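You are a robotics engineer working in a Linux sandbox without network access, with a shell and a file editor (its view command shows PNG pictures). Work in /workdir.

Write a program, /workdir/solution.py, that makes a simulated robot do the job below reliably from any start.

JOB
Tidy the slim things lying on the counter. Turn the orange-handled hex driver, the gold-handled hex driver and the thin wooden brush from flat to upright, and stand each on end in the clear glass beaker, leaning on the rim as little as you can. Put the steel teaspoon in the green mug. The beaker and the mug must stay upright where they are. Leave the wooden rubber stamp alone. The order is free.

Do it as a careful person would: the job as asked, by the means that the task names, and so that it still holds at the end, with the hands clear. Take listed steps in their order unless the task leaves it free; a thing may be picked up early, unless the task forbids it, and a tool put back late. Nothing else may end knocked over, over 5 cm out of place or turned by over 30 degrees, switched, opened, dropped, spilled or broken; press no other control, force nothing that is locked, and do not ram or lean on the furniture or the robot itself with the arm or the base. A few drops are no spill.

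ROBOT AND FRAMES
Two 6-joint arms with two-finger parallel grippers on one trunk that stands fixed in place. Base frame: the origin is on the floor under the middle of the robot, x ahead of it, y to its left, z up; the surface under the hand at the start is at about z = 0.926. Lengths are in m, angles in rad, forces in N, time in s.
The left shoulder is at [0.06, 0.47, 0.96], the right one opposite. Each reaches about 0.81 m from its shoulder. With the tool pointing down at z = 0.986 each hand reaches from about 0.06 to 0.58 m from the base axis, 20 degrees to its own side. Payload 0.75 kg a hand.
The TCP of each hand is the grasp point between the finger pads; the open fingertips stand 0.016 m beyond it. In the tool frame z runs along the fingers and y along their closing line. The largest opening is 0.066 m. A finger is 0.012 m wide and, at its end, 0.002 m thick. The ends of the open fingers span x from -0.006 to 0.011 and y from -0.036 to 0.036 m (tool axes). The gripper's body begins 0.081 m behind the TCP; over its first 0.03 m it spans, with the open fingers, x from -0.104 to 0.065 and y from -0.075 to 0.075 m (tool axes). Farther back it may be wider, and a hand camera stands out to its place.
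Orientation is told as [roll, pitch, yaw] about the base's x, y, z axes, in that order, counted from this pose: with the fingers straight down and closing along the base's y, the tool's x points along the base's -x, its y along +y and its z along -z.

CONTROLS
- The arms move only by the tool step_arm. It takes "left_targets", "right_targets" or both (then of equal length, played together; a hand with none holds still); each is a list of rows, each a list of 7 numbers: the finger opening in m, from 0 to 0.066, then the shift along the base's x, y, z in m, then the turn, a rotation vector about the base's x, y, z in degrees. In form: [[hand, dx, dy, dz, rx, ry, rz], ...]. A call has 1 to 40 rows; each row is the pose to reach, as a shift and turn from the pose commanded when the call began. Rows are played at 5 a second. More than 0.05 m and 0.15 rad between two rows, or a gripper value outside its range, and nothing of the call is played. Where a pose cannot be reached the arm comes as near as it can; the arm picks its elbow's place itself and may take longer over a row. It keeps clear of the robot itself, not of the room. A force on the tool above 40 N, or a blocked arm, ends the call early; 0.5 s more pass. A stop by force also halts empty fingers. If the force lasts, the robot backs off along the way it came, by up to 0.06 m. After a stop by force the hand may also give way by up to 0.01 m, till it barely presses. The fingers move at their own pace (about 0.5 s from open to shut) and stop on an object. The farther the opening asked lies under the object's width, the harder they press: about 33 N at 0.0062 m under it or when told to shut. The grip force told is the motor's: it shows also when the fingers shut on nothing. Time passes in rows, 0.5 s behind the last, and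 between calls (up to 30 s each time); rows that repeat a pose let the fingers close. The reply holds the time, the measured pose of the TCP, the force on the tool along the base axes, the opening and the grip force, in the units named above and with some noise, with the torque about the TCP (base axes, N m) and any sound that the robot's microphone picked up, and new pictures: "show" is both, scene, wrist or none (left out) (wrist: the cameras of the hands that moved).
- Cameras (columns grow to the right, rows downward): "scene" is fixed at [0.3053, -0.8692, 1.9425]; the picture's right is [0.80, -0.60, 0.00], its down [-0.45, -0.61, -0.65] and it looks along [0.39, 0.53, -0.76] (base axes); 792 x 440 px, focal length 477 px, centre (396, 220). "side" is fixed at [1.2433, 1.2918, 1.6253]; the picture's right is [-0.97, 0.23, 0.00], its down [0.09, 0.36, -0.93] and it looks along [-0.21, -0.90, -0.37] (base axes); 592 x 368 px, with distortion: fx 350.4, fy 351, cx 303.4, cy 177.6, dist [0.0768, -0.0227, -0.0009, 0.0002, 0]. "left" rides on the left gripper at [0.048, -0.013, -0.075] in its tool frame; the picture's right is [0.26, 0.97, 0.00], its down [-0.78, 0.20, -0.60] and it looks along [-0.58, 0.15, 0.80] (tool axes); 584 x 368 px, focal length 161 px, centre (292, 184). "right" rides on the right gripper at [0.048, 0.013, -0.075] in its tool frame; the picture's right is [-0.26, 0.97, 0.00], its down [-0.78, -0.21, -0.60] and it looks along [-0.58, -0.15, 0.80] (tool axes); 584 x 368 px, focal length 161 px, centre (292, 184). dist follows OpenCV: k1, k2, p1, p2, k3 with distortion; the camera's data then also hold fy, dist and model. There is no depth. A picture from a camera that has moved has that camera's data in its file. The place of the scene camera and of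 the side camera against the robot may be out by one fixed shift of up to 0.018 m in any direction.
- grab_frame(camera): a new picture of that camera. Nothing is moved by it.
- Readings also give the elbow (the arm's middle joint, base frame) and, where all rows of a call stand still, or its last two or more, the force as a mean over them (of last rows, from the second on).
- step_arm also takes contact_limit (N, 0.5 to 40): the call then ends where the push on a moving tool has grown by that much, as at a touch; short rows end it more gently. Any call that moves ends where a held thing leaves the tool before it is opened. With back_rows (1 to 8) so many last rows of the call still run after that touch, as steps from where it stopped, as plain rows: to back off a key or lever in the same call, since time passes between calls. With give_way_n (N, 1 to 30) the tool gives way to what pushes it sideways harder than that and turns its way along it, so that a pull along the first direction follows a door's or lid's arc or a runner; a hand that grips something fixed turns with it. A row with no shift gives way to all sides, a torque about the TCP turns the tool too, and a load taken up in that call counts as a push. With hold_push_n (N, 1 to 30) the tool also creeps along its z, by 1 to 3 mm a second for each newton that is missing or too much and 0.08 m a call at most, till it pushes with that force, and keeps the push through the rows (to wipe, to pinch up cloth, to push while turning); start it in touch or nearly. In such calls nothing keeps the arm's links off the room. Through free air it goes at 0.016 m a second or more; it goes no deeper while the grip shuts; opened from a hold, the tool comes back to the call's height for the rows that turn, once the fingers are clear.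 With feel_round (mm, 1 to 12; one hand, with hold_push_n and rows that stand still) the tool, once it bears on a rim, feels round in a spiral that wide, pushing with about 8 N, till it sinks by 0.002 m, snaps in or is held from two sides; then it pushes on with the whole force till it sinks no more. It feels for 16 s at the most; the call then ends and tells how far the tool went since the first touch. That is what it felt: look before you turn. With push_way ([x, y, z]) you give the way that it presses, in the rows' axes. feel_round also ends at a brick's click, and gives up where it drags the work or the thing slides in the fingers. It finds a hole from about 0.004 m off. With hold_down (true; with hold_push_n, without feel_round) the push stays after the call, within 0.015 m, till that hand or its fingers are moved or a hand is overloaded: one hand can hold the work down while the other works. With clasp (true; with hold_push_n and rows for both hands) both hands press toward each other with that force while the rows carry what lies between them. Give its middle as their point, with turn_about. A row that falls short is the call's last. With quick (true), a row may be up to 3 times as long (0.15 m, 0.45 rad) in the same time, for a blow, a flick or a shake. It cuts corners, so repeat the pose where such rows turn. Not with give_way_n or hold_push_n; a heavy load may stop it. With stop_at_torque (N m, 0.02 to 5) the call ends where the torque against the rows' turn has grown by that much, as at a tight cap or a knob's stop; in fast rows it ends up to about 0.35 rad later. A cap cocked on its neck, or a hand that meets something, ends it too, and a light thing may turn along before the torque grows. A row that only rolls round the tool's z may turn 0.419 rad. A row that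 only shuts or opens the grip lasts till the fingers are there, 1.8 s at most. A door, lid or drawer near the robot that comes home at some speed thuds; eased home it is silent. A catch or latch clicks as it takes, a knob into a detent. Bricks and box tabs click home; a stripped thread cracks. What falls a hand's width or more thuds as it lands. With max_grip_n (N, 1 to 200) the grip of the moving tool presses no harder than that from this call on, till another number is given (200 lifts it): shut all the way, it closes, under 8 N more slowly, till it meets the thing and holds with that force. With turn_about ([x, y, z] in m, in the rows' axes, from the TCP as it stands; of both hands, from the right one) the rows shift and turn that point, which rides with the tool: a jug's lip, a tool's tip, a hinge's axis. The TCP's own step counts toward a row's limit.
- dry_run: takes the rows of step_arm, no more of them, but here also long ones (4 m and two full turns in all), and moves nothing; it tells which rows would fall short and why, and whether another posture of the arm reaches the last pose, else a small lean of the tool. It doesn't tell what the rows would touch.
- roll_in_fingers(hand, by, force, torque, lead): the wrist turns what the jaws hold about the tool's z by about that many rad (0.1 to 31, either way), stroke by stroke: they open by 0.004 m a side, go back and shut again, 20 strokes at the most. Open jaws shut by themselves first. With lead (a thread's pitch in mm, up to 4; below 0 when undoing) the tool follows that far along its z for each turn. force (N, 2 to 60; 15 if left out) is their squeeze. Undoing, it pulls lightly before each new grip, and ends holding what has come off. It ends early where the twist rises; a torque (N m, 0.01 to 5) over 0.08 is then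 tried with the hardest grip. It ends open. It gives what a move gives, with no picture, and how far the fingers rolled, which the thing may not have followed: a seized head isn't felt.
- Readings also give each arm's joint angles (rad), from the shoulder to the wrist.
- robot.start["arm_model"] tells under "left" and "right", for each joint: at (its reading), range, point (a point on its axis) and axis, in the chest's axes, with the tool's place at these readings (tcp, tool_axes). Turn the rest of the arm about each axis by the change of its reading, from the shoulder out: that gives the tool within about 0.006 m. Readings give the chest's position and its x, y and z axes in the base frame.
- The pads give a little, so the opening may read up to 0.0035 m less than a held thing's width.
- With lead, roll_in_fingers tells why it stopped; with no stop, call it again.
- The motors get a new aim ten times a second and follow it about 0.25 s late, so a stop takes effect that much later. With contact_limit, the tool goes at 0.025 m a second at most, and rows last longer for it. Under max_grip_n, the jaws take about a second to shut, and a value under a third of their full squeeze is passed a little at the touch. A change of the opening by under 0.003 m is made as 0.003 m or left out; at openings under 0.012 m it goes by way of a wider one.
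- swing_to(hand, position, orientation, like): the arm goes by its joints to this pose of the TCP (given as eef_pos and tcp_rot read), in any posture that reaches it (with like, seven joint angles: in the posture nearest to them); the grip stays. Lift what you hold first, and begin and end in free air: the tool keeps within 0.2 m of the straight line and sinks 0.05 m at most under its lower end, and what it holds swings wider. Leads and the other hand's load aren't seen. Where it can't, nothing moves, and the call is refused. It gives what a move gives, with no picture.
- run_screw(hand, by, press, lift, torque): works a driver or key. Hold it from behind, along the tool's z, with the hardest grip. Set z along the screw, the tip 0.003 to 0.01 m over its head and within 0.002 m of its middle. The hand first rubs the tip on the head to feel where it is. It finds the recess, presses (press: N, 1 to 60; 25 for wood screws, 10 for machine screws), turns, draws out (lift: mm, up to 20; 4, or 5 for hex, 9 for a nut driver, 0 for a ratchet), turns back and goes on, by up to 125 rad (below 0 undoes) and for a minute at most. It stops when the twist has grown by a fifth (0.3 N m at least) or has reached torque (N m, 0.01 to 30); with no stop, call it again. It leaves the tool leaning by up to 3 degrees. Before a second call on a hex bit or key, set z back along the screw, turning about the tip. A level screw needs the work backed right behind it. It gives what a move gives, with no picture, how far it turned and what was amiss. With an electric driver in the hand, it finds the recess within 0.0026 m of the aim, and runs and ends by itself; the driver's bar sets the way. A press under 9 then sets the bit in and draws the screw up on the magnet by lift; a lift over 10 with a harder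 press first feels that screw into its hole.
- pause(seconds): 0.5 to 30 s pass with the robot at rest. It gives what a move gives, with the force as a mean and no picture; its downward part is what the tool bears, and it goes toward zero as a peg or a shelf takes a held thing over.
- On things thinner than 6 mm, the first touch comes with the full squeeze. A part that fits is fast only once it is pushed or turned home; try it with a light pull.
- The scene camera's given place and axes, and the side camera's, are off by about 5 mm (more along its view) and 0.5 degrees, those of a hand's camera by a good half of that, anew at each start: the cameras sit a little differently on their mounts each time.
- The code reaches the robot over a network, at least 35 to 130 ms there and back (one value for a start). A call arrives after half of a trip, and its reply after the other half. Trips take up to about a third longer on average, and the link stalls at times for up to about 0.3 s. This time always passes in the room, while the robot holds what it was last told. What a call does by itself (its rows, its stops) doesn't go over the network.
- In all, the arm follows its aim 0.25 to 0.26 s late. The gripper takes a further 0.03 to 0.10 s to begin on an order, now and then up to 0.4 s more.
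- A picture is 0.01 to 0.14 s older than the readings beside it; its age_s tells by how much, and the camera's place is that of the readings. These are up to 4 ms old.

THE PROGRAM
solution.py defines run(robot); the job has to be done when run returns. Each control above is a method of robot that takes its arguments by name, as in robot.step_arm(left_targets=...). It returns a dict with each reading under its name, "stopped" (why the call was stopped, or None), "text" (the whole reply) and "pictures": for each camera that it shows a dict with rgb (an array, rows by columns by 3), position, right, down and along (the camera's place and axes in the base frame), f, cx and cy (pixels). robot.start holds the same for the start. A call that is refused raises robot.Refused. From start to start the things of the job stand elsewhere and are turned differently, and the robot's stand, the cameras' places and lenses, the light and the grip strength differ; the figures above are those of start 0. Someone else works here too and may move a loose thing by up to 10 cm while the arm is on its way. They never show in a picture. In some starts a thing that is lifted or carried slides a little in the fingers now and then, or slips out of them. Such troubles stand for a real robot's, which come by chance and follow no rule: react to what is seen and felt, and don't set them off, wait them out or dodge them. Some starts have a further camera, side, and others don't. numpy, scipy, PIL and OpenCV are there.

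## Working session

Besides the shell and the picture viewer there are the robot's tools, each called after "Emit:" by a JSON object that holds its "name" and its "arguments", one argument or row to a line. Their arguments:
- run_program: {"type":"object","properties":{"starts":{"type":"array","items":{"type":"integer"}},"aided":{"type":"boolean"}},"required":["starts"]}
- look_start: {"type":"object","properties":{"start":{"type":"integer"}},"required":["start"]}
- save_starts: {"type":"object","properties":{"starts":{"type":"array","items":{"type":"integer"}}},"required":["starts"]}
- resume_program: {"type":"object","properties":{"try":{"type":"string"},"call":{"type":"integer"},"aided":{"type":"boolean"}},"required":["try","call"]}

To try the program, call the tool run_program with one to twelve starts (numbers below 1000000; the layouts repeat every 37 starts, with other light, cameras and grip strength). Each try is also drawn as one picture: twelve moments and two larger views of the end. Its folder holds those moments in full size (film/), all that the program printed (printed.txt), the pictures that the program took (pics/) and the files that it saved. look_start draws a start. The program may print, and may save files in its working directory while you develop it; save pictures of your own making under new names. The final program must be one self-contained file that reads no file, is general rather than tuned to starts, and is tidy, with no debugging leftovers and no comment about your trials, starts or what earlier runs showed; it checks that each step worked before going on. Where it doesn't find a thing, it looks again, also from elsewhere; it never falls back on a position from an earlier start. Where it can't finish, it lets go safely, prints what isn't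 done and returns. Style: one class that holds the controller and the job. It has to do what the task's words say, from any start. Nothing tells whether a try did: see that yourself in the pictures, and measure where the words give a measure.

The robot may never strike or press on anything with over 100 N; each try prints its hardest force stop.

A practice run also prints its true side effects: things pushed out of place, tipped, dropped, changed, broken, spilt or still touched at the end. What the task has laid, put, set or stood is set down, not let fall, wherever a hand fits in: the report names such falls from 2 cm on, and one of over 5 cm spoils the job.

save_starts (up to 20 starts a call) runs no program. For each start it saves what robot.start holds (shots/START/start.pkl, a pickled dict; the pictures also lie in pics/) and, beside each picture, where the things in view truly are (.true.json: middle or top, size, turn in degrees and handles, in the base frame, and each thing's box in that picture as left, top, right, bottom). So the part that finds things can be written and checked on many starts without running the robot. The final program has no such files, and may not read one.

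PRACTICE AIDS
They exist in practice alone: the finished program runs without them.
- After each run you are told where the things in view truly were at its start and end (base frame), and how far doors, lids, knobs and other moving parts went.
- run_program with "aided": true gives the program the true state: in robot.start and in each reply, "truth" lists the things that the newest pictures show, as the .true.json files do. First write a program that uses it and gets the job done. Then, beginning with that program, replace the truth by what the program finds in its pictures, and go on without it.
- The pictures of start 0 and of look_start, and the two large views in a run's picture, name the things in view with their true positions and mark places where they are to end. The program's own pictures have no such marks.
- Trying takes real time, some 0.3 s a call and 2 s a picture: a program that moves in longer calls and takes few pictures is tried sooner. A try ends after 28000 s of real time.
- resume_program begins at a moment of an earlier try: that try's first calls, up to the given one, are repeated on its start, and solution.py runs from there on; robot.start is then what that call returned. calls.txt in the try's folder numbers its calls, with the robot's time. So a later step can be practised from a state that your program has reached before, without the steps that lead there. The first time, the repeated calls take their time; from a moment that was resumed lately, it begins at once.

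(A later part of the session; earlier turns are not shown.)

```bash
cd /workdir; cat src/a_geometry.py src/b_vision.py
```

```text
"""Stand two hex drivers and a brush upright in a beaker and put a teaspoon in a mug.

The arms first look the counter over and calibrate their own joint errors on what they see.
Each slim thing is then pinched near its upper end, turned upright, measured in the fingers
with the other hand's camera and set down on its flat end, so that it stands by itself.
"""
from itertools import groupby
from types import SimpleNamespace as Record

import cv2
import numpy as np
from scipy.spatial import Delaunay
from scipy.spatial.transform import Rotation

X, Y, Z = np.eye(3)
COUNTER = 0.926
OTHER = {'left': 'right', 'right': 'left'}

# The arm: lengths, the crank in the upper arm, and the part of each joint's range that is used.
SHOULDER = {'left': np.array([0.06, 0.47, 0.96]), 'right': np.array([0.06, -0.47, 0.96])}
JOINT_SIGN = {'left': np.array([-1, 1, 1, -1, 1, -1]), 'right': np.ones(6)}
UPPER_ARM, FOREARM, WRIST_TO_TCP, CRANK = 0.30585, 0.300, 0.19974, 0.19595
JOINT_LOW = np.array([-1.7, -0.85, 0.40, -2.90, 0.22, -2.90])
JOINT_HIGH = np.array([1.7, 1.20, 2.55, 2.90, 2.12, 2.90])
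STRETCHED_ELBOW = 0.88
REST = np.array([0.0, -0.5, 1.6, 0.0, 1.5, 0.0])
TOOL_DOWN = np.diag([-1.0, 1.0, -1.0])

# How far an arm may be from its readings: for a whole run, and from one posture to the next.
ARM_DOUBT = np.r_[np.radians([0.8, 1.2, 1.2, 1.5, 3, 3]), [0.009] * 3, [0.0008] * 3, [0.007] * 3]
SLACK_DOUBT = np.radians([0.1, 0.15, 0.15, 0.2, 0.2, 0.2])

# The hand in the tool frame. A finger's y counts from its pad; spheres are x, y, z, radius.
FINGERTIP = np.array([0.003, 0.0, 0.017])
FINGER_OUTLINE = np.array([[16.6, 25.1, -31.7], [7.6, 0.5, 17.9],
                           [-1.6, -0.1, 15.0], [-20.3, 5.5, -28.9]]) / 1000
FINGER_HULL = np.array([
    [[8, 0, 18], [8, 2, 18], [-2, 0, 17], [-2, 2, 17]],
    [[21, 0, -36], [18, 25, -32], [-21, 2, -32], [-16, 25, -34]],
    [[26, 3, -50], [26, 27, -50], [-21, 5, -56], [-21, 27, -56]],
    [[20, 8, -70], [20, 29, -70], [-21, 8, -70], [-21, 29, -70]]]) / 1000
FINGER_SPHERES = np.array([
    [3, 0.5, 13, 5], [2.5, 2, 5, 7.5], [2, 4, -5, 10.5],
    [1, 7, -18, 15], [1, 10, -36, 20], [2.5, 13, -58, 24]]) / 1000
PALM_SPHERES = np.array([
    [0, 56, -100, 27], [0, -56, -100, 27], [0, 22, -104, 32], [0, -22, -104, 32],
    [-50, 0, -105, 28], [-84, 0, -110, 34], [50, 0, -88, 26],
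    [0, 0, -145, 42], [0, 0, -195, 42]]) / 1000
TIP_SPHERES = 6
SHUT, AJAR, OPEN, WIDE = 0.0, 0.013, 0.026, 0.066

# Distances kept while working.
STAND_OFF, OVER_RIM, SPOT_RADIUS, LET_GO, PRESS = 0.05, 0.016, 0.0165, 0.012, 0.003
SHADOW = 0.007


def unit(vector):
    return vector / np.maximum(np.linalg.norm(vector, axis=-1, keepdims=True), 1e-12)


def dot(a, b):
    return np.sum(a * b, axis=-1)


def apply(matrix, vector):
    return (matrix @ np.asarray(vector)[..., None])[..., 0]


def transposed(matrix):
    return np.swapaxes(matrix, -1, -2)


def ramp(value, low, high):
    """0 at low, 1 at high, linear between them."""
    return np.clip((value - low) / (high - low), 0, 1)


def turn(axis, angle):
    """Rotation matrices about unit axes; both arguments broadcast."""
    angle = np.asarray(angle, float)[..., None, None]
    skew = np.cross(np.eye(3), np.asarray(axis, float)[..., None, :])
    return np.eye(3) + np.sin(angle) * skew + (1 - np.cos(angle)) * (skew @ skew)


def twist(vector):
    """Rotation matrices of rotation vectors."""
    return turn(unit(vector), np.linalg.norm(vector, axis=-1))


def rotation_vector(matrix):
    return Rotation.from_matrix(matrix).as_rotvec()


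def level(angle):
    """Horizontal unit vectors with these headings."""
    return np.stack([np.cos(angle), np.sin(angle), np.zeros_like(angle)], axis=-1)


def heading(vector):
    return np.arctan2(vector[..., 1], vector[..., 0])


def combinations(*options):
    """One flat array for each list of options, together holding every combination."""
    return [grid.ravel() for grid in np.meshgrid(*options, indexing='ij')]


def forward(hand, joints):
    """TCP, tool axes, elbow and wrist for joint angles of any batch shape."""
    q = np.moveaxis(joints, -1, 0)
    base = turn(Z, q[0])
    elbow = SHOULDER[hand] + UPPER_ARM * (base @ turn(Y, q[1] + CRANK))[..., 2]
    forearm = base @ turn(Y, q[1] + q[2])
    wrist = elbow + FOREARM * forearm[..., 2]
    axes = forearm @ turn(Z, q[3]) @ turn(Y, q[4]) @ turn(Z, q[5])
    return wrist + WRIST_TO_TCP * axes[..., 2], axes, elbow, wrist


def inverse(hand, tcp, axes):
    """Joint angles with the elbow up and the wrist bent forward; out of reach, it is straight."""
    wrist = tcp - WRIST_TO_TCP * axes[..., 2] - SHOULDER[hand]
    cosine = (dot(wrist, wrist) - UPPER_ARM ** 2 - FOREARM ** 2) / (2 * UPPER_ARM * FOREARM)
    bend = np.arccos(np.clip(cosine, -1, 1))
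    swing = heading(wrist)
    lean = (np.arctan2(np.hypot(wrist[..., 0], wrist[..., 1]), wrist[..., 2])
            - np.arctan2(FOREARM * np.sin(bend), UPPER_ARM + FOREARM * np.cos(bend)))
    rest = transposed(turn(Z, swing) @ turn(Y, lean + bend)) @ axes
    return np.stack([swing, lean - CRANK, bend + CRANK, heading(rest[..., 2]),
                     np.arccos(np.clip(rest[..., 2, 2], -1, 1)),
                     np.arctan2(rest[..., 2, 1], -rest[..., 2, 0])], axis=-1)


def joint_room(joints):
    """The least angle left to a limit; rolled over, the hand's body limits the wrist's bend."""
    room = np.minimum(joints - JOINT_LOW, JOINT_HIGH - joints).min(axis=-1)
    bend_limit = JOINT_HIGH[4] - 0.17 * ramp(np.abs(joints[..., 5]), 1.0, 2.0)
    return np.minimum(room, bend_limit - joints[..., 4])


def friction_lag(joints):
    """How far each joint rests from its command after its angle has risen, and has fallen."""
    load = np.sin(joints[1] + CRANK)
    return (np.array([-2, -1.5 + 9.5 * load, -1, -2, -2, -3]) / 1000,
            np.array([2, 31 + 26 * load, 14, 3, 7, 3]) / 1000)


def resample(corners, step):
    """Joint angles along a polyline, about step apart, and their distance along it."""
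    along = np.r_[0, np.cumsum(np.abs(np.diff(corners, axis=0)).max(axis=1) + 1e-9)]
    stations = np.linspace(0, along[-1], int(along[-1] / step) + 2)
    return np.stack([np.interp(stations, along, column) for column in corners.T], 1), stations


def project(camera, points):
    """Pixels and depths of points; a batch of cameras broadcasts against them."""
    local = apply(transposed(camera.axes), points - camera.eye)
    depth = local[..., 2]
    return camera.centre + camera.focal * local[..., :2] / np.maximum(depth, 1e-3)[..., None], depth


def back_project(camera, pixels, height):
    """Where the rays through these pixels come down to a height; NaN where they do not."""
    rays = np.c_[(pixels - camera.centre) / camera.focal, np.ones(len(pixels))] @ camera.axes.T
    drop = np.where(rays[:, 2] < -0.05, rays[:, 2], np.nan)
    return camera.eye + rays * ((height - camera.eye[2]) / drop)[:, None]


def look_up(image, pixels, depth, outside):
    """The image's values at the nearest pixels."""
    column, row = np.moveaxis(np.rint(np.clip(pixels, -9, 9999)).astype(int), -1, 0)
    inside = ((column >= 0) & (column < image.shape[1]) & (row >= 0) & (row < image.shape[0])
              & (depth > 0.02))
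    return np.where(inside, image[row * inside, column * inside], outside)
def frame(origin, axes):
    """Homogeneous poses from origins and axes."""
    pose = np.zeros(np.broadcast_shapes(origin.shape[:-1], axes.shape[:-2]) + (4, 4))
    pose[..., :3, :3], pose[..., :3, 3], pose[..., 3, 3] = axes, origin, 1
    return pose


def placed(pose, points):
    """A thing's own points in the frame that its pose is given in."""
    return points @ transposed(pose[..., :3, :3]) + pose[..., None, :3, 3]


def nudged(pose, change, pivot):
    """A pose shifted along and turned about its own axes, at a pivot on its x axis."""
    axes = twist(change[..., 3:])
    return pose @ frame(change[..., :3] + pivot * (X - axes[..., 0]), axes)


def drawn_back(tool, distance):
    return tool @ frame(-distance * Z, np.eye(3))


def lifted(tool):
    """Where a tool goes to take what it has pinched off the counter."""
    return frame(0.025 * Z, np.eye(3)) @ drawn_back(tool, 0.02)


def resting(shape, place):
    """The pose of a thing that rests on the counter at x, y and a heading."""
    height = np.full(place.shape[:-1] + (1,), COUNTER + shape.height)
    return frame(np.concatenate([place[..., :2], height], axis=-1), turn(Z, place[..., 2]))


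def at_rest(shape):
    return 'lying' if shape.length else 'standing'


def middle(thing):
    return placed(thing.pose, thing.shape.length / 2 * X[None])[0]


def tips(thing):
    return placed(thing.pose, np.outer([0, thing.shape.length], X))


def lean(thing):
    return np.arccos(np.clip(thing.pose[2, 0], -1, 1))


# What the things look like. A slim thing's origin is its foot, the end it will stand on,
# and its x runs along it.
# Bars are stripes of one colour: point, direction, half sizes, colour, contrast.
# Ends are where a stripe stops: point, outward direction, radius, offset aside, colour, contrast.
# Spots are points that have a colour, or with a negative weight lack it: point, colour, weight.
# Bulk is for keeping clear (point, radius, rise) and cover for what it hides (point, radius).
# Holds are where it can be pinched: point, width, cost.
# Loyalty is how much better it has to show elsewhere to be taken as moved.
ORANGE, GOLD, WOOD, GREEN, WARM, DARK, STEEL = range(7)


def bars(first, last, count, radius, colour, contrast, direction=X):
    return [[*(along * direction), *direction, radius, radius, radius, colour, contrast]
            for along in np.linspace(first, last, count)]


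def beads(first, last, radius):
    count = int((last - first) / 0.011)
    return [[along, 0, 0, radius, radius]
            for along in np.linspace(first + radius, last - radius, count)]


def shape(**parts):
    tables = {'bars': 11, 'ends': 10, 'spots': 5, 'bulk': 5, 'holds': 5}
    parts.update({name: np.reshape(parts.get(name, []), (-1, width))
                  for name, width in tables.items()})
    parts['cover'] = np.reshape(parts.get('cover', parts['bulk'][:, :4]), (-1, 4))
    usual = {'length': 0.0, 'height': 0.0, 'round': False, 'vessel': None, 'loyalty': 1.4}
    return Record(**{**usual, **parts})


def driver_shape(colour):
    return shape(
        length=0.165, height=0.008, vessel='beaker', loyalty=1.1, seed=(colour, 0.041 * X),
        bars=bars(0.009, 0.077, 7, 0.0088, colour, 0.7) + bars(0.099, 0.156, 5, 0.0017, WARM, 0.25),
        ends=[[along, 0, 0, *out, 0.0055, aside, colour, 0.7]
              for along, out in ((0.0005, -X), (0.087, X)) for aside in (-0.004, 0.004)
              ] + [[0.1627, 0, 0, *X, 0.001, 0, WARM, 0.2]],
        spots=[[-0.014, 0, 0, colour, -1.0]],
        bulk=beads(0, 0.088, 0.0095) + beads(0.087, 0.165, 0.003),
        holds=[[0.122, 0, 0, 0.0034, 0], [0.134, 0, 0, 0.0034, 1], [0.11, 0, 0, 0.0034, 1],
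               [0.15, 0, 0, 0.0034, 3], [0.06, 0, 0, 0.018, 0], [0.02, 0, 0, 0.017, 1]])


def spoon_point(along):
    """A point of the spoon's middle line, which arches between the bowl and the handle's end."""
    return [along, 0, np.interp(along, [0.03, 0.055, 0.08, 0.1, 0.12],
                                [0, 0.0035, 0.0015, -0.0026, -0.0045])]


WORK_AREA = np.column_stack(combinations(np.linspace(0.35, 0.78, 6), np.linspace(-0.75, 0.55, 14),
                                         [COUNTER]))
BOUNDS = np.array([[0.24, -0.86], [0.9, 0.67]])
RIM_RADIUS, RIM_HEIGHT = 0.0345, 0.094
MUG_HANDLE = np.array([[55, 0, 80], [68, 0, 73], [72, 0, 58], [64, 0, 40], [52, 0, 28]]) / 1000
RODS = ('orange driver', 'gold driver', 'brush')
ORDER = (*RODS, 'spoon')
RING = level(np.linspace(0, 2 * np.pi, 20, endpoint=False))
SHAPES = {
    'orange driver': driver_shape(ORANGE),
    'gold driver': driver_shape(GOLD),
    'brush': shape(
        length=0.159, height=0.0055, vessel='beaker', loyalty=1.1, seed=(WOOD, 0.055 * X),
        bars=bars(0.007, 0.103, 8, 0.0055, WOOD, 0.6) + bars(0.142, 0.152, 2, 0.006, WARM, 0.12),
        ends=[[0, 0, 0, *-X, 0.005, 0, WOOD, 0.6], [0.114, 0, 0, *X, 0, 0, WOOD, 0.6]],
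        spots=[[-0.011, 0, 0, WOOD, -1.0], [0.125, 0, 0, WOOD, -2.0]],
        bulk=beads(0, 0.159, 0.007),
        holds=[[0.123, 0, 0, 0.014, 0], [0.108, 0, 0, 0.013, 1], [0.07, 0, 0, 0.012, 0],
               [0.04, 0, 0, 0.011, 1], [0.015, 0, 0, 0.011, 3]]),
    'spoon': shape(
        length=0.14, height=0.007, vessel='mug', seed=(STEEL, 0.022 * X),
        bars=[[*spoon_point(along), *X, 0, half, thick, STEEL, 0.45]
              for stations, half, thick in (((0.012, 0.018, 0.024, 0.03), 0.0135, 0.004),
                                            ((0.055, 0.07, 0.085), 0.0025, 0.0015),
                                            ((0.1, 0.111, 0.122, 0.132), 0.004, 0.0015))
              for along in stations],
        ends=[[0, 0, 0, *-X, 0, 0, STEEL, 0.45], [*spoon_point(0.14), *X, 0, 0, STEEL, 0.45]],
        spots=[[-0.01, 0, 0, STEEL, -1.0], [*spoon_point(0.149), STEEL, -1.0]],
        bulk=beads(0, 0.055, 0.015) + beads(0.05, 0.14, 0.006),
        holds=[[*spoon_point(0.098), 0.007, 0], [*spoon_point(0.108), 0.008, 1.5],
               [*spoon_point(0.07), 0.005, 0]]),
    'beaker': shape(
        round=True, floor=0.004, seed=(None, RIM_RADIUS * X + RIM_HEIGHT * Z),
        bars=[[*(RIM_RADIUS * out + RIM_HEIGHT * Z), *np.cross(Z, out), *[0.0008] * 3, DARK, 0.15]
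              for out in RING],
        bulk=[[0, 0, 0, 0.038, 0.095]], cover=[]),
    'mug': shape(
        round=True, floor=0.01, seed=(GREEN, 0.02 * Z),
        bars=bars(0.01, 0.035, 4, 0.039, GREEN, 0.7, Z),
        ends=[[0, 0, z, *out, radius * np.cos(angle), radius * np.sin(angle), GREEN, 0.7]
              for z, out, radius in ((0.004, -Z, 0.038), (0.095, Z, -0.039))
              for angle in (-0.6, 0, 0.6)],
        bulk=[[0, 0, 0, 0.04, 0.095], [0.048, 0, 0, 0.01, 0.088], [0.066, 0, 0, 0.012, 0.085]],
        cover=[[0, 0, 0.018, 0.043], [0, 0, 0.048, 0.043], [0, 0, 0.078, 0.043],
               [0.058, 0, 0.068, 0.021], [0.055, 0, 0.04, 0.021]]),
    'stamp': shape(
        seed=(WOOD, 0.01 * Z),
        spots=([[0, 0, z, WOOD, 1.0] for z in (0.025, 0.04, 0.055, 0.068)]
               + [[x, y, 0.012, WOOD, 0.6] for x in (-0.022, 0.022) for y in (-0.008, 0.008)]
               + [[*(0.05 * out + 0.01 * Z), WOOD, -0.3] for out in RING[::4]]),
        bulk=[[0, 0, 0, 0.038, 0.03], [0, 0, 0, 0.02, 0.08]],
        cover=[[0, 0, 0.012, 0.036], [0, 0, 0.055, 0.025]]),
}


def finger_shape(camera, opening):
    """The edges of the open fingertips in the tool frame, as the hand's own camera sees them."""
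    stations = [(a, b, share) for a, b in ((1, 0), (2, 3)) for share in (0.07, 0.15, 0.25, 0.35)]
    stations += [(1, 2, share) for share in (0.3, 0.5, 0.7)]
    ends = []
    for side in (1, -1):
        corners = (FINGER_OUTLINE + [0, opening / 2, 0]) * [1, side, 1]
        for a, b, share in stations:
            point = corners[a] + share * (corners[b] - corners[a])
            out = unit(np.cross(corners[b] - corners[a], point - camera.eye))
            ends.append([*point, *out * np.sign(out @ (point - corners.mean(axis=0))), 0, 0, 0, 0.5])
    return shape(ends=ends)


def colour_maps(rgb, counter, hidden):
    """How far each pixel has each colour, with the counter's pixels taken as grey."""
    image = cv2.GaussianBlur(rgb.astype(np.float32), (0, 0), 0.6)
    pixels = image[counter]
    brightness = pixels.sum(axis=1)
    low, high = np.percentile(brightness, [55, 88])
    grey = np.median(pixels[(brightness >= low) & (brightness <= high)], axis=0)
    red, green, blue = np.moveaxis(image / np.maximum(grey, 1), -1, 0)
    warm = (red - blue) / (red + blue + 0.1)
    hue = (red - green) / np.maximum(red - blue, 0.03) + 0.15 * warm
    clipped = ramp(image[..., 0], 235, 250)
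    cool = np.maximum(red, blue)
    greenness = (green - cool) / (green + cool + 0.1)
    light = (red + green + blue) / 3
    coloured = np.maximum(ramp(warm, 0.15, 0.3), ramp(greenness, 0.08, 0.16))
    plain = ((light > 0.4) & (light < 1.4) & (coloured < 0.3) & ~hidden).astype(np.float32)
    around = ((cv2.blur(light * plain, (71, 71)) + 0.01) / (cv2.blur(plain, (71, 71)) + 0.01))
    steel = (ramp(light / around, 0.9, 0.35) * (1 - coloured)).astype(np.float32)
    return np.stack([
        ramp(warm, 0.15, 0.7) * ramp(hue, 0.6, 0.68),
        ramp(warm * (1 + 0.6 * clipped), 0.1, 0.42) * ramp(hue, 0.5, 0.45)
        * np.maximum(ramp(hue, 0.18, 0.28), clipped),
        ramp(warm, 0.07, 0.34) * ramp(hue, 0.43, 0.49) * ramp(hue, 0.69, 0.61),
        ramp(greenness, 0.03, 0.2),
        np.clip(warm, 0, 0.6),
        -np.log(light + 0.1),
        cv2.morphologyEx(steel, cv2.MORPH_CLOSE, np.ones((3, 3)))]).astype(np.float16)


def sample(view, colour, points):
    """A view's colour maps at points in its camera's frame; NaN where it does not see."""
    depth = np.maximum(points[..., 2], 1e-3)
    height, width = view.maps.shape[1:]
    column = np.clip(view.camera.centre[0] + view.camera.focal * points[..., 0] / depth, 0, width - 1.01)
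    row = np.clip(view.camera.centre[1] + view.camera.focal * points[..., 1] / depth, 0, height - 1.01)
    left, top = column.astype(np.int32), row.astype(np.int32)
    right, below = column - left, row - top
    index = (colour.astype(np.int32) * height + top) * width + left
    upper, lower = (view.maps.take(start) * (1 - right) + view.maps.take(start + 1) * right
                    for start in (index, index + width))
    return np.where(depth > 0.02, upper * (1 - below) + lower * below, np.nan)


def in_camera(view, poses):
    """Poses in a view's camera frame, and the camera's place in the frames of the poses."""
    relative = np.linalg.inv(frame(view.camera.eye, view.camera.axes)) @ poses
    eye = -apply(transposed(relative[..., :3, :3]), relative[..., :3, 3])
    return relative.astype(np.float32), eye[..., None, :].astype(np.float32)


def crossing(view, points, along, across):
    """The picture's normal to a line, and the step across the line that is one pixel along it."""
    depth = np.maximum(points[..., 2:], 0.02)
    along, across = (way[..., :2] - points[..., :2] * way[..., 2:] / depth for way in (along, across))
    normal = unit(along[..., ::-1] * np.float32([-1, 1]))
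    return normal, depth[..., 0] / (view.camera.focal * np.maximum(np.abs(dot(normal, across)), 0.1))


def end_edges(ends, eye):
    """Where the ends' outlines lie for an eye, the way along them and the way out across them."""
    sight, outward = unit(ends[:, :3] - eye), ends[:, 3:6]
    facing = dot(sight, outward)[..., None]
    away = unit(sight - facing * outward)
    along = np.cross(outward, away)
    return (ends[:, :3] - ends[:, 6:7] * np.sign(facing) * away + ends[:, 7:8] * along,
            along, unit(outward - facing * sight))


def likeness(views, shape, poses):
    """How well a shape shows at these poses where it can be seen, and how much of it can."""
    bar, end, spot = (part.astype(np.float32) for part in (shape.bars, shape.ends, shape.spots))
    worth = np.r_[np.ones(len(bar)), np.full(len(end), 0.6), spot[:, 4]]
    total = seen = 0
    distances = [np.linalg.norm(poses[..., :3, 3] - view.camera.eye, axis=-1) for view in views]
    weights = (np.maximum(np.min(distances, axis=0), 0.3) / np.maximum(distances, 0.3)) ** 2
    for view, weight in zip(views, weights):
        relative, eye = in_camera(view, poses)
        across = unit(np.cross(bar[:, 3:6], bar[:, :3] - eye))
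        half = np.linalg.norm(across * bar[:, 6:9], axis=-1)
        points, axes = placed(relative, bar[:, :3]), transposed(relative[..., :3, :3])
        across = across @ axes
        pixel = crossing(view, points, bar[:, 3:6] @ axes, across)[1]
        inner, outer = np.maximum(0.55 * half, 0.8 * pixel), 1.15 * half + 2.6 * pixel
        left, right, *inside = (sample(view, bar[:, 9], points + offset[..., None] * across)
                                for offset in (-outer, outer, -inner, 0 * inner, inner))
        wide = ramp(half / pixel, 0.5, 2.5)
        stripe = (wide * np.mean(inside, axis=0) + (1 - wide) * np.max(inside, axis=0)
                  - np.where(bar[:, 9] == STEEL, np.maximum(left, right), np.fmax(left, right)))
        stripe = np.clip(stripe / (bar[:, 10] * np.clip(half / pixel, 0.6, 1)), 0, 1)
        edges, _, out = end_edges(end, eye)
        edges = edges @ axes + relative[..., None, :3, 3]
        out = out @ axes * (0.001 + 1.5 * edges[..., 2:] / view.camera.focal)
        step = sample(view, end[:, 8], edges - out) - sample(view, end[:, 8], edges + out)
        marked = sample(view, spot[:, 3], placed(relative, spot[:, :3]))
        shown = np.concatenate([stripe, np.clip(step / end[:, 9], 0, 1), marked], axis=-1)
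        total += weight * (np.nan_to_num(shown) @ worth)
        seen += weight * (np.isfinite(shown) @ worth.clip(0))
    whole = worth.clip(0).sum()
    return total / (seen + 0.2 * (whole - seen).clip(0)), seen / whole


def evidence(like, seen):
    return like * np.sqrt(seen / (seen + 1.5))


def trace(view, shape, pose, reach):
    """Find a shape's bars and ends within some pixels of where a pose puts them.

    Each mark is a point of the shape, the pixel found, the picture's normal there and a doubt.
    """
    relative, eye = in_camera(view, pose)
    bar, end = shape.bars, shape.ends
    edges, edgeways, out = end_edges(end, eye)
    local = np.r_[bar[:, :3], edges]
    across = np.r_[unit(np.cross(bar[:, 3:6], bar[:, :3] - eye)), out]
    half = np.r_[np.linalg.norm(across[:len(bar)] * bar[:, 6:9], axis=-1), np.zeros(len(end))]
    colour, contrast = np.r_[bar[:, 9:], end[:, 8:]].T
    along = np.r_[bar[:, 3:6], edgeways] @ relative[:3, :3].T
    points, across = placed(relative, local), across @ relative[:3, :3].T
    normal, pixel = crossing(view, points, along, across)
    half = np.where(half > 0, np.maximum(half / pixel, 0.7), 0)
    blur = np.maximum(0.9, 0.18 * half)
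    steps = np.linspace(-1, 1, 91) * (half + reach + 2.5 * blur)[:, None]
    profile = sample(view, colour[:, None],
                     points[:, None] + (steps * pixel[:, None])[..., None] * across[:, None])
    shifts = np.linspace(-reach, reach, 61)
    slopes = []
    for side in (1, -1):
        lag = (steps[:, None] - shifts[:, None] - side * half[:, None, None]) / blur[:, None, None]
        kernel = -side * lag * np.exp(-lag ** 2 / 2)
        kernel -= kernel.mean(axis=-1, keepdims=True)
        slopes.append(2 * apply(kernel, profile) / np.abs(kernel).sum(axis=-1))
    response = np.where(half[:, None] > 0, (slopes[0] + slopes[1]) / 2, slopes[0])
    peak = np.argmax(np.nan_to_num(response), axis=1)
    rows = np.arange(len(peak))
    weaker = np.where(half > 0, np.minimum(*slopes)[rows, peak], response[rows, peak])
    good = (weaker > 0.25 * contrast) & (peak > 0) & (peak < len(shifts) - 1)
    found = points + (shifts[peak] * pixel)[:, None] * across
    found = view.camera.centre + view.camera.focal * found[:, :2] / np.maximum(found[:, 2:], 0.02)
    doubt = np.hypot(0.35, np.where(half > 0, 0.0003 / pixel + 0.03 * half, 0.0008 / pixel))
    return np.c_[local, found, normal, doubt][good]


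def misfit(camera, points, marks):
    """How far points project from their marks, in units of the marks' doubt."""
    return dot(project(camera, points)[0] - marks[:, 3:5], marks[:, 5:7]) / marks[:, 7]


def trust(residual):
    return 1 / (1 + (residual / 2) ** 2)


def fit(views, shape, pose, spread, pivot, reaches=(4, 2.5, 2)):
    """The pose near this one that best fits the marks traced in the views, and the marks."""
    change = np.zeros(6)
    for reach in reaches:
        marks = [trace(view, shape, nudged(pose, change * spread, pivot), reach) for view in views]
        for _ in range(4):
            trials = nudged(pose, (change + 1e-3 * np.eye(7, 6, -1)) * spread, pivot)
            residual = np.concatenate([misfit(view.camera, placed(trials, found[:, :3]), found)
                                       for view, found in zip(views, marks)], axis=1)
            slope = (residual[1:] - residual[0]) / 1e-3
            weighted = slope * trust(residual[0] * 2 / reach)
            change -= np.linalg.solve(weighted @ slope.T + np.eye(6), weighted @ residual[0] + change)
    return nudged(pose, change * spread, pivot), marks


def climb(views, shape, poses, spread, pivot, random):
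    """The best pose that a random search finds from these, its likeness and its share seen."""
    for scale in (1, 0.6, 0.35, 0.2, 0):
        like, seen = likeness(views, shape, poses)
        order = np.argsort(-evidence(like, seen))[:int(4 + 30 * scale)]
        if scale:
            changes = random.normal(0, scale, (len(order), 500 // len(order), 6)) * spread
            changes[:, 0] = 0
            poses = nudged(poses[order, None], changes, pivot).reshape(-1, 4, 4)
    return poses[order[0]], like[order[0]], seen[order[0]]


def identify(views, shape, expected, suggest, spread, pivot, loyalty, random):
    """Fit a shape from an expected pose, if any, or from the poses that suggest() gives.

    Those have to do better by the factor loyalty. The likeness is 0 if it is not seen well enough.
    """
    def fitted(start, enough):
        pose = fit(views, shape, start, spread, pivot, (5, 3, 2))[0] if len(shape.bars) else start
        like, seen = likeness(views, shape, pose)
        identify.log.append((like, seen))
        return pose, like * (like > enough and seen > 0.3), evidence(like, seen)

    identify.log = []
    pose, like, support = (None, 0, 0) if expected is None else fitted(expected, 0.45)
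    if like * loyalty < 1 and len(others := suggest()):
        start = climb(views, shape, others, spread, pivot, random)[0]
        other = fitted(start, 0.45 if expected is None else 0.55)
        if other[1] and other[2] > support * loyalty:
            return other[:2]
    return pose, like


def candidates(view, shape, centre, radius):
    """Poses on the counter that the coloured pixels of a view suggest within a circle."""
    colour, anchor = shape.seed
    if colour is None:
        dark = np.nan_to_num(view.maps[DARK], nan=2.0).astype(np.float32)
        strength = 4 * cv2.morphologyEx(dark, cv2.MORPH_TOPHAT, np.ones((7, 7), np.uint8))
        strength *= (view.maps[WARM] < 0.15) & (view.maps[GREEN] < 0.3)
    else:
        strength = np.nan_to_num(view.maps[colour])
    rows, columns = np.nonzero((strength > 0.5) & view.near_plain)
    points = back_project(view.camera, np.c_[columns, rows], COUNTER + shape.height + anchor[2])
    rays = points - view.camera.eye
    points = points[(np.linalg.norm(points[:, :2] - centre[:2], axis=1) < radius + 0.06)
                    & ((BOUNDS[0] < points[:, :2]) & (points[:, :2] < BOUNDS[1])).all(axis=1)
                    & (np.linalg.norm(rays, axis=1) < 0.7) & (unit(rays)[:, 2] < -0.22)]
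    cell = 0.005
    while len(cells := np.unique(np.floor(points[:, :2] / cell), axis=0, return_index=True)[1]) > 250:
        cell *= 1.2
    angles = np.linspace(0, 2 * np.pi, 60 if anchor[0] else 16, endpoint=False)
    index, angle = combinations(cells, angles)
    origins = points[index] - anchor[0] * level(angle)
    return resting(shape, np.c_[origins[:, :2], angle * (not shape.round)])
```

```bash
cd /workdir; cat src/c_motion.py
```

```text
class Tidier:
    """Controls both arms and does the job."""

    def __init__(self, robot):
        self.robot = robot
        self.reply = robot.start
        self.random = np.random.default_rng(0)
        self.arms = {hand: self.new_arm(hand) for hand in OTHER}
        self.things = {name: Record(name=name, shape=shape, state='lost', pose=None)
                       for name, shape in SHAPES.items()}
        self.footprints = []
        self.surveyed = False
        self.middle = np.array([0.55, -0.05, COUNTER])

    # Readings and calibration

    def new_arm(self, hand):
        picture = self.robot.start['pictures'][hand]
        tcp, axes = forward(hand, self.joints(hand))[:2]
        camera = self.given_camera(picture)
        mount = Record(eye=axes.T @ (camera.eye - tcp), axes=axes.T @ camera.axes,
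                       focal=camera.focal, centre=camera.centre)
        return Record(mount=mount, size=picture['rgb'].shape[:2], error=np.zeros(15),
                      shift=np.zeros(3), command=None, opening=WIDE, load=None, booked=[], exit=None)

    @staticmethod
    def given_camera(picture):
        axes = np.array([picture['right'], picture['down'], picture['along']]).T
        return Record(eye=np.array(picture['position']),
                      axes=Rotation.from_matrix(axes).as_matrix(), focal=picture['f'],
                      centre=np.array([picture['cx'], picture['cy']]) - 0.5)

    def joints(self, hand):
        return np.delete(self.reply[hand + '_joint angles'], 2) * JOINT_SIGN[hand]

    def width(self, hand):
        return self.reply[hand + '_grip_width']

    def has_slipped(self, hand):
        load = self.arms[hand].load
        return bool(load) and self.width(hand) < 0.4 * load.width

    def frames(self, hand, joints, error=None):
        """True TCP, tool axes, elbow and wrist at these readings.

        An arm's error is six joint offsets, a shift of its base and its camera's shift and turn.
        """
        error = self.arms[hand].error if error is None else error
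        tcp, axes, elbow, wrist = forward(hand, joints + error[..., :6])
        shift = error[..., 6:9]
        return tcp + shift, axes, elbow + shift, wrist + shift

    def tool(self, hand):
        return self.frames(hand, self.joints(hand))[:2]

    def solve(self, hand, tcp, axes):
        """The readings at which the tool is truly at this pose."""
        error = self.arms[hand].error
        return inverse(hand, tcp - error[6:9], axes) - error[:6]

    def camera(self, hand, joints, mount=None, error=None):
        mount = mount or self.arms[hand].mount
        error = self.arms[hand].error if error is None else error
        tcp, axes = self.frames(hand, joints, error)[:2]
        return Record(eye=tcp + apply(axes, mount.eye + self.arms[hand].shift + error[..., 9:12]),
                      axes=axes @ twist(error[..., 12:15]) @ mount.axes,
                      focal=mount.focal, centre=mount.centre)

    # Room for the arms

    def spheres(self, hand, joints, opening):
        """Centres and radii of spheres that cover the arm, fingertips first."""
        fingers = np.repeat(FINGER_SPHERES + [0, opening / 2, 0, 0], 2, axis=0)
        fingers[::2, 1] *= -1
        local = np.r_[fingers, PALM_SPHERES]
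        tcp, axes, elbow, wrist = (np.expand_dims(part, joints.ndim - 1)
                                   for part in self.frames(hand, joints))
        share = np.linspace(0, 0.83, 6)[:, None]
        centres = np.concatenate([tcp + apply(axes, local[:, :3]), elbow + share * (wrist - elbow),
                                  elbow + share[1:4] * (SHOULDER[hand] - elbow)], axis=-2)
        return centres, np.r_[local[:, 3], np.full(9, 0.04)]

    def over_vessel(self, thing):
        """Whether a slim thing was last known in or over its vessel."""
        vessel = self.things.get(thing.shape.vessel)
        return (vessel is not None and vessel.state == 'standing' and thing.pose is not None
                and np.linalg.norm((thing.pose - vessel.pose)[:2, 3]) < 0.05)

    def posts(self, ignore=()):
        """What stands or lies on the counter as upright cylinders: x, y, radius, top.

        What may stand tall but has no known pose blocks all the room that it could take.
        """
        posts = [[[0.0, 0.0, 0.16, 2.0]]]
        for thing in self.things.values():
            if thing.state in ('lying', 'standing') and thing.name not in ignore:
                centres = placed(thing.pose, thing.shape.bulk[:, :3])
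                radii, rise = thing.shape.bulk[:, 3:].T
                posts.append(np.c_[centres[:, :2], radii, centres[:, 2] + rise])
            elif thing.state == 'lost' and not thing.shape.length:
                known = self.surveyed and thing.pose is not None
                area = [*thing.pose[:2, 3], 0.14] if known else [20.28, 0.0, 20.0]
                posts.append([[*area, COUNTER + 0.12]])
            elif thing.state in ('lost', 'missing', 'inside') and self.over_vessel(thing):
                posts.append([[*self.things[thing.shape.vessel].pose[:2, 3], 0.06,
                               COUNTER + thing.shape.length + 0.005]])
        return np.concatenate(posts)

    def gaps(self, centres, radii, ignore=()):
        """Each sphere's distance from the things on the counter."""
        posts = self.posts(ignore).astype(np.float32)
        centres = centres.astype(np.float32)[..., None, :]
        beside = np.hypot(centres[..., 0] - posts[:, 0], centres[..., 1] - posts[:, 1]) - posts[:, 2]
        above = centres[..., 2] - posts[:, 3]
        distance = np.where((beside > 0) & (above > 0), np.hypot(beside, above),
                            np.maximum(beside, above))
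        return distance.min(axis=-1) - radii

    def clearance(self, hand, joints, opening, ignore=(), tips_down=False, alone=False):
        """The arm's distance from the counter, the things on it and, with spare, the other arm."""
        centres, radii = self.spheres(hand, joints, opening)
        heights = (centres[..., 2] - radii - COUNTER)[..., TIP_SPHERES if tips_down else 0:]
        gap = np.minimum(self.gaps(centres, radii, ignore).min(axis=-1), heights.min(axis=-1))
        if alone:
            return gap
        others, other_radii = self.body(OTHER[hand])
        apart = np.linalg.norm(centres[..., None, :] - others, axis=-1) - other_radii
        return np.minimum(gap, (apart.min(axis=-1) - radii).min(axis=-1) - 0.02)

    def load_spheres(self, hand, joints):
        tcp, axes = (np.expand_dims(part, joints.ndim - 1) for part in self.frames(hand, joints)[:2])
        load = self.arms[hand].load
        bulk = load.thing.shape.bulk
        return tcp + apply(axes, placed(load.held, bulk[:, :3])), bulk[:, 3]

    def body(self, hand):
        """Spheres that cover an arm as it stands and where it is about to go, with its load."""
        parts = [self.spheres(hand, joints, self.width(hand))
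                 for joints in [self.joints(hand), *self.arms[hand].booked]]
        if self.arms[hand].load:
            parts.append(self.load_spheres(hand, self.joints(hand)))
        return [np.concatenate(part) for part in zip(*parts)]

    def free_room(self, hand, joints):
        """The clearance of the arm and of its load, which is to stay over the counter."""
        gap = self.clearance(hand, joints, self.width(hand))
        if self.arms[hand].load:
            centres, radii = self.load_spheres(hand, joints)
            others, other_radii = self.body(OTHER[hand])
            apart = np.linalg.norm(centres[..., None, :] - others, axis=-1) - other_radii
            gaps = np.minimum(self.gaps(centres, radii), apart.min(axis=-1) - radii)
            gaps = np.minimum(gaps, centres[..., 2] - radii - COUNTER)
            gap = np.minimum(np.minimum(gap, gaps.min(axis=-1)), centres[..., 0].mean(-1) - 0.33)
        return gap

    def low_sweep(self, hand, joints):
        """How far each path takes the hand or its load over the counter below the tall things' tops."""
        parts = [self.spheres(hand, joints, self.width(hand))]
        if self.arms[hand].load:
            parts.append(self.load_spheres(hand, joints))
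        centres = np.concatenate([centres for centres, _ in parts], axis=-2)
        heights = centres[..., 2] - np.concatenate([radii for _, radii in parts]) - COUNTER
        low = ramp(heights, 0.125, 0.095) * (centres[..., 0] > BOUNDS[0, 0])
        steps = np.linalg.norm(np.diff(centres[..., :2], axis=1), axis=-1)
        return (steps * (low[:, 1:] + low[:, :-1]) / 2).sum(axis=1).max(axis=-1)

    def paths(self, hand, start, goal, count=250):
        """Many joint paths with two corners, those first that are short and keep high.

        Keeping high avoids things that were moved without being noticed.
        """
        shares = np.sort(self.random.uniform(-0.1, 1.1, (count, 2, 1)), axis=1).clip(0, 1)
        tcp, axes = self.frames(hand, np.array([start, goal]))[:2]
        raised = self.solve(hand, tcp + self.random.uniform(0, 0.18, (count, 2, 1)) * Z, axes)
        detours = self.random.normal([0, -0.15, -0.1, 0, 0, 0], [0.2, 0.2, 0.2, 0.3, 0.3, 0.3],
                                     (count, 2, 6)) * np.linspace(0, 2, count)[:, None, None]
        corners = np.r_[start + shares * (goal - start) + detours, raised + 0.2 * detours]
        corners = np.clip(corners, np.minimum(JOINT_LOW, start), np.maximum(JOINT_HIGH, start))
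        paths = np.array([[start, *pair, goal] for pair in corners])
        legs = np.linspace(paths[:, :-1], paths[:, 1:], 7, axis=2).reshape(len(paths), -1, 6)
        length = np.linalg.norm(np.diff(paths, axis=1) * [3, 3, 2, 1, 1, 0.5], axis=-1).sum(axis=1)
        return paths[np.argsort(length + 25 * self.low_sweep(hand, legs))]

    def route(self, hand, goal):
        """The best joint path to the goal that keeps clear of everything."""
        start = self.joints(hand)
        ends = self.free_room(hand, np.array([start, goal])) - 0.002
        paths = self.paths(hand, start, goal)
        for margin in (0.03, 0.012):
            for path in paths:
                joints, along = resample(path, 0.035)
                needed = np.minimum(margin, np.minimum(ends[0] + 0.03 * along,
                                                       ends[1] + 0.03 * along[::-1]))
                if (joint_room(joints).min() > min(joint_room(start), 0) - 0.03
                        and (self.free_room(hand, joints[::4]) > needed[::4]).all()
                        and (self.free_room(hand, joints) > needed).all()):
                    return path
        raise RuntimeError(f'no free way for the {hand} arm')

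    # Moving

    def accept(self, hand, command, reply):
        """Note the reply to a command, which is only still known if it was carried out."""
        self.reply = reply
        self.arms[hand].command = None if reply['stopped'] else command
        if self.has_slipped(hand):
            raise RuntimeError('it has slipped out of the fingers')
        if reply['stopped']:
            raise RuntimeError(f"the {hand} arm {reply['stopped']}")

    def swing(self, hand, command):
        """Go to a joint command with swing_to."""
        tcp, axes = forward(hand, command)[:2]
        self.accept(hand, command, self.robot.swing_to(
            hand=hand, position=tcp.tolist(),
            orientation=Rotation.from_matrix(axes @ TOOL_DOWN).as_euler('xyz').tolist(),
            like=np.insert(command * JOINT_SIGN[hand], 2, 0).tolist()))

    def play(self, hand, commands):
        """Pass through joint commands as rows of step_arm, and dwell on the last."""
        arm, commands = self.arms[hand], np.r_[commands, commands[-1:]]
        for first in range(0, len(commands), 40):
            chunk = commands[first:first + 40]
            tcp, axes = forward(hand, np.r_[[arm.command], chunk])[:2]
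            rows = np.c_[np.full(len(chunk), arm.opening), tcp[1:] - tcp[0],
                         np.degrees(rotation_vector(axes[1:] @ axes[0].T))]
            self.accept(hand, chunk[-1], self.robot.step_arm(**{hand + '_targets': rows.tolist()}))

    def command(self, hand):
        """The arm's joint command; if it is not known, it gets one that leaves it where it is."""
        if self.arms[hand].command is None:
            self.swing(hand, self.joints(hand) - np.mean(friction_lag(self.joints(hand)), axis=0))
        return self.arms[hand].command

    def send(self, hand, commands):
        """Carry out joint commands.

        While a stretched elbow bends, its friction reads as a force that would stop step_arm.
        """
        elbow = np.r_[self.command(hand)[2], commands[:, 2]]
        tight = (elbow[:-1] < STRETCHED_ELBOW) & (np.diff(elbow) > 0)
        for is_tight, rows in groupby(range(len(commands)), lambda row: tight[row]):
            part = commands[list(rows)]
            if is_tight:
                steps = np.linalg.norm(np.diff(forward(hand, part)[0], axis=0), axis=1)
                stretch = np.r_[0, np.cumsum(steps)] // 0.02
                for command in part[np.r_[np.diff(stretch) > 0, True]]:
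                    self.swing(hand, command)
            else:
                self.play(hand, part)

    def follow(self, hand, path):
        """Pass through these joint angles, one a row, leading each joint by its friction."""
        commands, previous = [self.command(hand)], self.joints(hand)
        lag = previous - commands[0]
        for joints in path:
            rising, falling = friction_lag(joints)
            if len(path) == 1:
                rising, falling = np.minimum(rising, lag), np.maximum(falling, lag)
            step = joints - previous
            lag = np.where(step > 5e-4, rising, np.where(step < -5e-4, falling, lag))
            previous = np.where(np.abs(step) > 5e-4, joints, previous)
            tcp, axes = forward(hand, np.array([commands[-1], joints - lag]))[:2]
            rows = int(max(np.linalg.norm(tcp[1] - tcp[0]) / 0.046,
                           np.linalg.norm(rotation_vector(axes[1] @ axes[0].T)) / 0.138)) + 1
            commands.extend(np.linspace(commands[-1], joints - lag, rows + 1)[1:])
        self.send(hand, np.array(commands[1:]))

    def travel(self, hand, goal):
        """Go to these joint angles through free air, starting and ending gently."""
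        joints = resample(self.route(hand, goal), 0.01)[0]
        tcp, axes = forward(hand, joints)[:2]
        turns = np.linalg.norm(rotation_vector(axes[1:] @ transposed(axes[:-1])), axis=1)
        rows = np.maximum(np.linalg.norm(np.diff(tcp, axis=0), axis=1) / 0.035, turns / 0.125)
        rows = np.maximum(rows, np.abs(np.diff(joints, axis=0)).max(axis=1) / 0.15)
        along = np.r_[0, np.cumsum(rows)] * (1.5 if self.arms[hand].load else 1)
        count = int(along[-1]) + 3
        speed = np.minimum(np.minimum(np.arange(count) + 1, count - np.arange(count)), 3)
        stations = np.cumsum(speed) / speed.sum() * along[-1]
        self.follow(hand, np.stack([np.interp(stations, along, column) for column in joints.T], 1))

    def glide(self, hand, tcp, axes=None, step=0.008, settle=False):
        """Move the tool along a straight line; to settle is to correct what is left of the way."""
        start, start_axes = self.tool(hand)
        swing = np.zeros(3) if axes is None else rotation_vector(axes @ start_axes.T)
        rows = int(max(np.linalg.norm(tcp - start) / step, np.linalg.norm(swing) / 0.05)) + 2
        share = np.linspace(0, 1, rows + 1)[1:, None]
        path = self.solve(hand, start + share * (tcp - start), twist(share * swing) @ start_axes)
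        if joint_room(path).min() < -0.06 or np.abs(np.diff(path, axis=0)).max() > 0.4:
            raise RuntimeError(f'the {hand} arm cannot follow the line')
        self.follow(hand, path)
        if settle:
            self.follow(hand, path[-1:])

    def ease(self, hand):
        """Stop pressing on what the tool has met, so that it stays where it is once that is gone."""
        joints = self.joints(hand)
        rising, falling = friction_lag(joints)
        self.play(hand, np.clip(self.command(hand), joints - falling, joints - rising)[None])

    def grip(self, hand, opening):
        self.arms[hand].opening = opening
        self.play(hand, self.command(hand)[None])

    def rest(self, hand):
        if np.abs(self.joints(hand) - REST).max() > 0.1:
            self.travel(hand, REST)

    # Choosing where to look from

    def finger_mask(self, hand, opening, grow):
        """The pixels of a hand's camera that its own fingers cover."""
        arm = self.arms[hand]
        mask = np.zeros(arm.size, np.uint8)
        for side in (1, -1):
            hull = (FINGER_HULL + [0, opening / 2, 0]) * [1, side, 1]
            pixels = project(arm.mount, hull - arm.shift)[0]
            for section in range(len(pixels) - 1):
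                corners = pixels[section:section + 2].reshape(-1, 2).astype(np.int32)
                cv2.fillConvexPoly(mask, cv2.convexHull(corners), 1)
        mask[-25:] = 1
        return cv2.dilate(mask, np.ones((2 * grow + 1,) * 2, np.uint8)) > 0

    def covers(self, ignore=()):
        """Spheres that cover what is on the counter and may hide other things."""
        parts = [np.c_[placed(thing.pose, thing.shape.cover[:, :3]), thing.shape.cover[:, 3]]
                 for thing in self.things.values()
                 if thing.state in ('lying', 'standing') and thing.name not in ignore]
        spheres = np.concatenate([np.zeros((0, 4)), *parts])
        return spheres[:, :3], spheres[:, 3]

    def viewpoint(self, hand, targets, merit, ignore=(), border=15, shielded=None):
        """Joint angles with the best merit(joints, rays, seen) for looking at the targets.

        Only so many of the first targets as are shielded can be hidden by things or the other arm.
        """
        hidden = self.finger_mask(hand, self.width(hand), border + 5)
        hidden[:border] = hidden[:, :border] = hidden[:, -border:] = True
        other = OTHER[hand]
        last = [self.joints(other), *self.arms[other].booked][-1]
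        centres, radii = (np.concatenate(part) for part in
                          zip(self.covers(ignore), self.spheres(other, last, self.width(other))))
        bearing = heading(targets.mean(axis=0) - SHOULDER[hand])
        joints = self.random.uniform([bearing - 0.8, -0.7, 0.5, -2.0, 0.35, -2.7],
                                     [bearing + 0.8, 1.1, 2.3, 2.0, 1.9, 2.7], (8000, 6))
        for spread in (0.25, 0.12, 0.05):
            joints = joints[joint_room(joints) > 0.1]
            joints = joints[self.frames(hand, joints)[0][:, 2] > COUNTER + 0.06]
            camera = self.camera(hand, joints[:, None])
            rays = targets - camera.eye
            seen = ~look_up(hidden, *project(camera, targets), True)
            best = np.argsort(-merit(joints, rays, seen))[:400]
            joints, rays, seen = joints[best], rays[best], seen[best]
            towards = centres - camera.eye[best]
            nearest = unit(rays[:, :shielded]) @ transposed(towards)
            missed = dot(towards, towards)[:, None] - nearest ** 2 > radii ** 2
            seen[:, :shielded] &= (missed | (nearest < 0)).all(axis=-1)
            height = self.frames(hand, joints)[0][:, 2] - COUNTER
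            comfort = (1 - 0.3 * ramp(joints[:, 2], 0.9, 0.5)) * (1 - 0.3 * ramp(height, 0.14, 0.08))
            value = comfort * merit(joints, rays, seen)
            value -= 100 * ramp(self.free_room(hand, joints), 0.04, 0)
            joints = joints[np.argsort(-value)[:20]]
            best = joints[0]
            joints = np.r_[joints, np.repeat(joints, 60, 0) + self.random.normal(0, spread, (1200, 6))]
        if self.free_room(hand, best) < 0.025:
            raise RuntimeError(f'no room for the {hand} hand to look')
        return best
```

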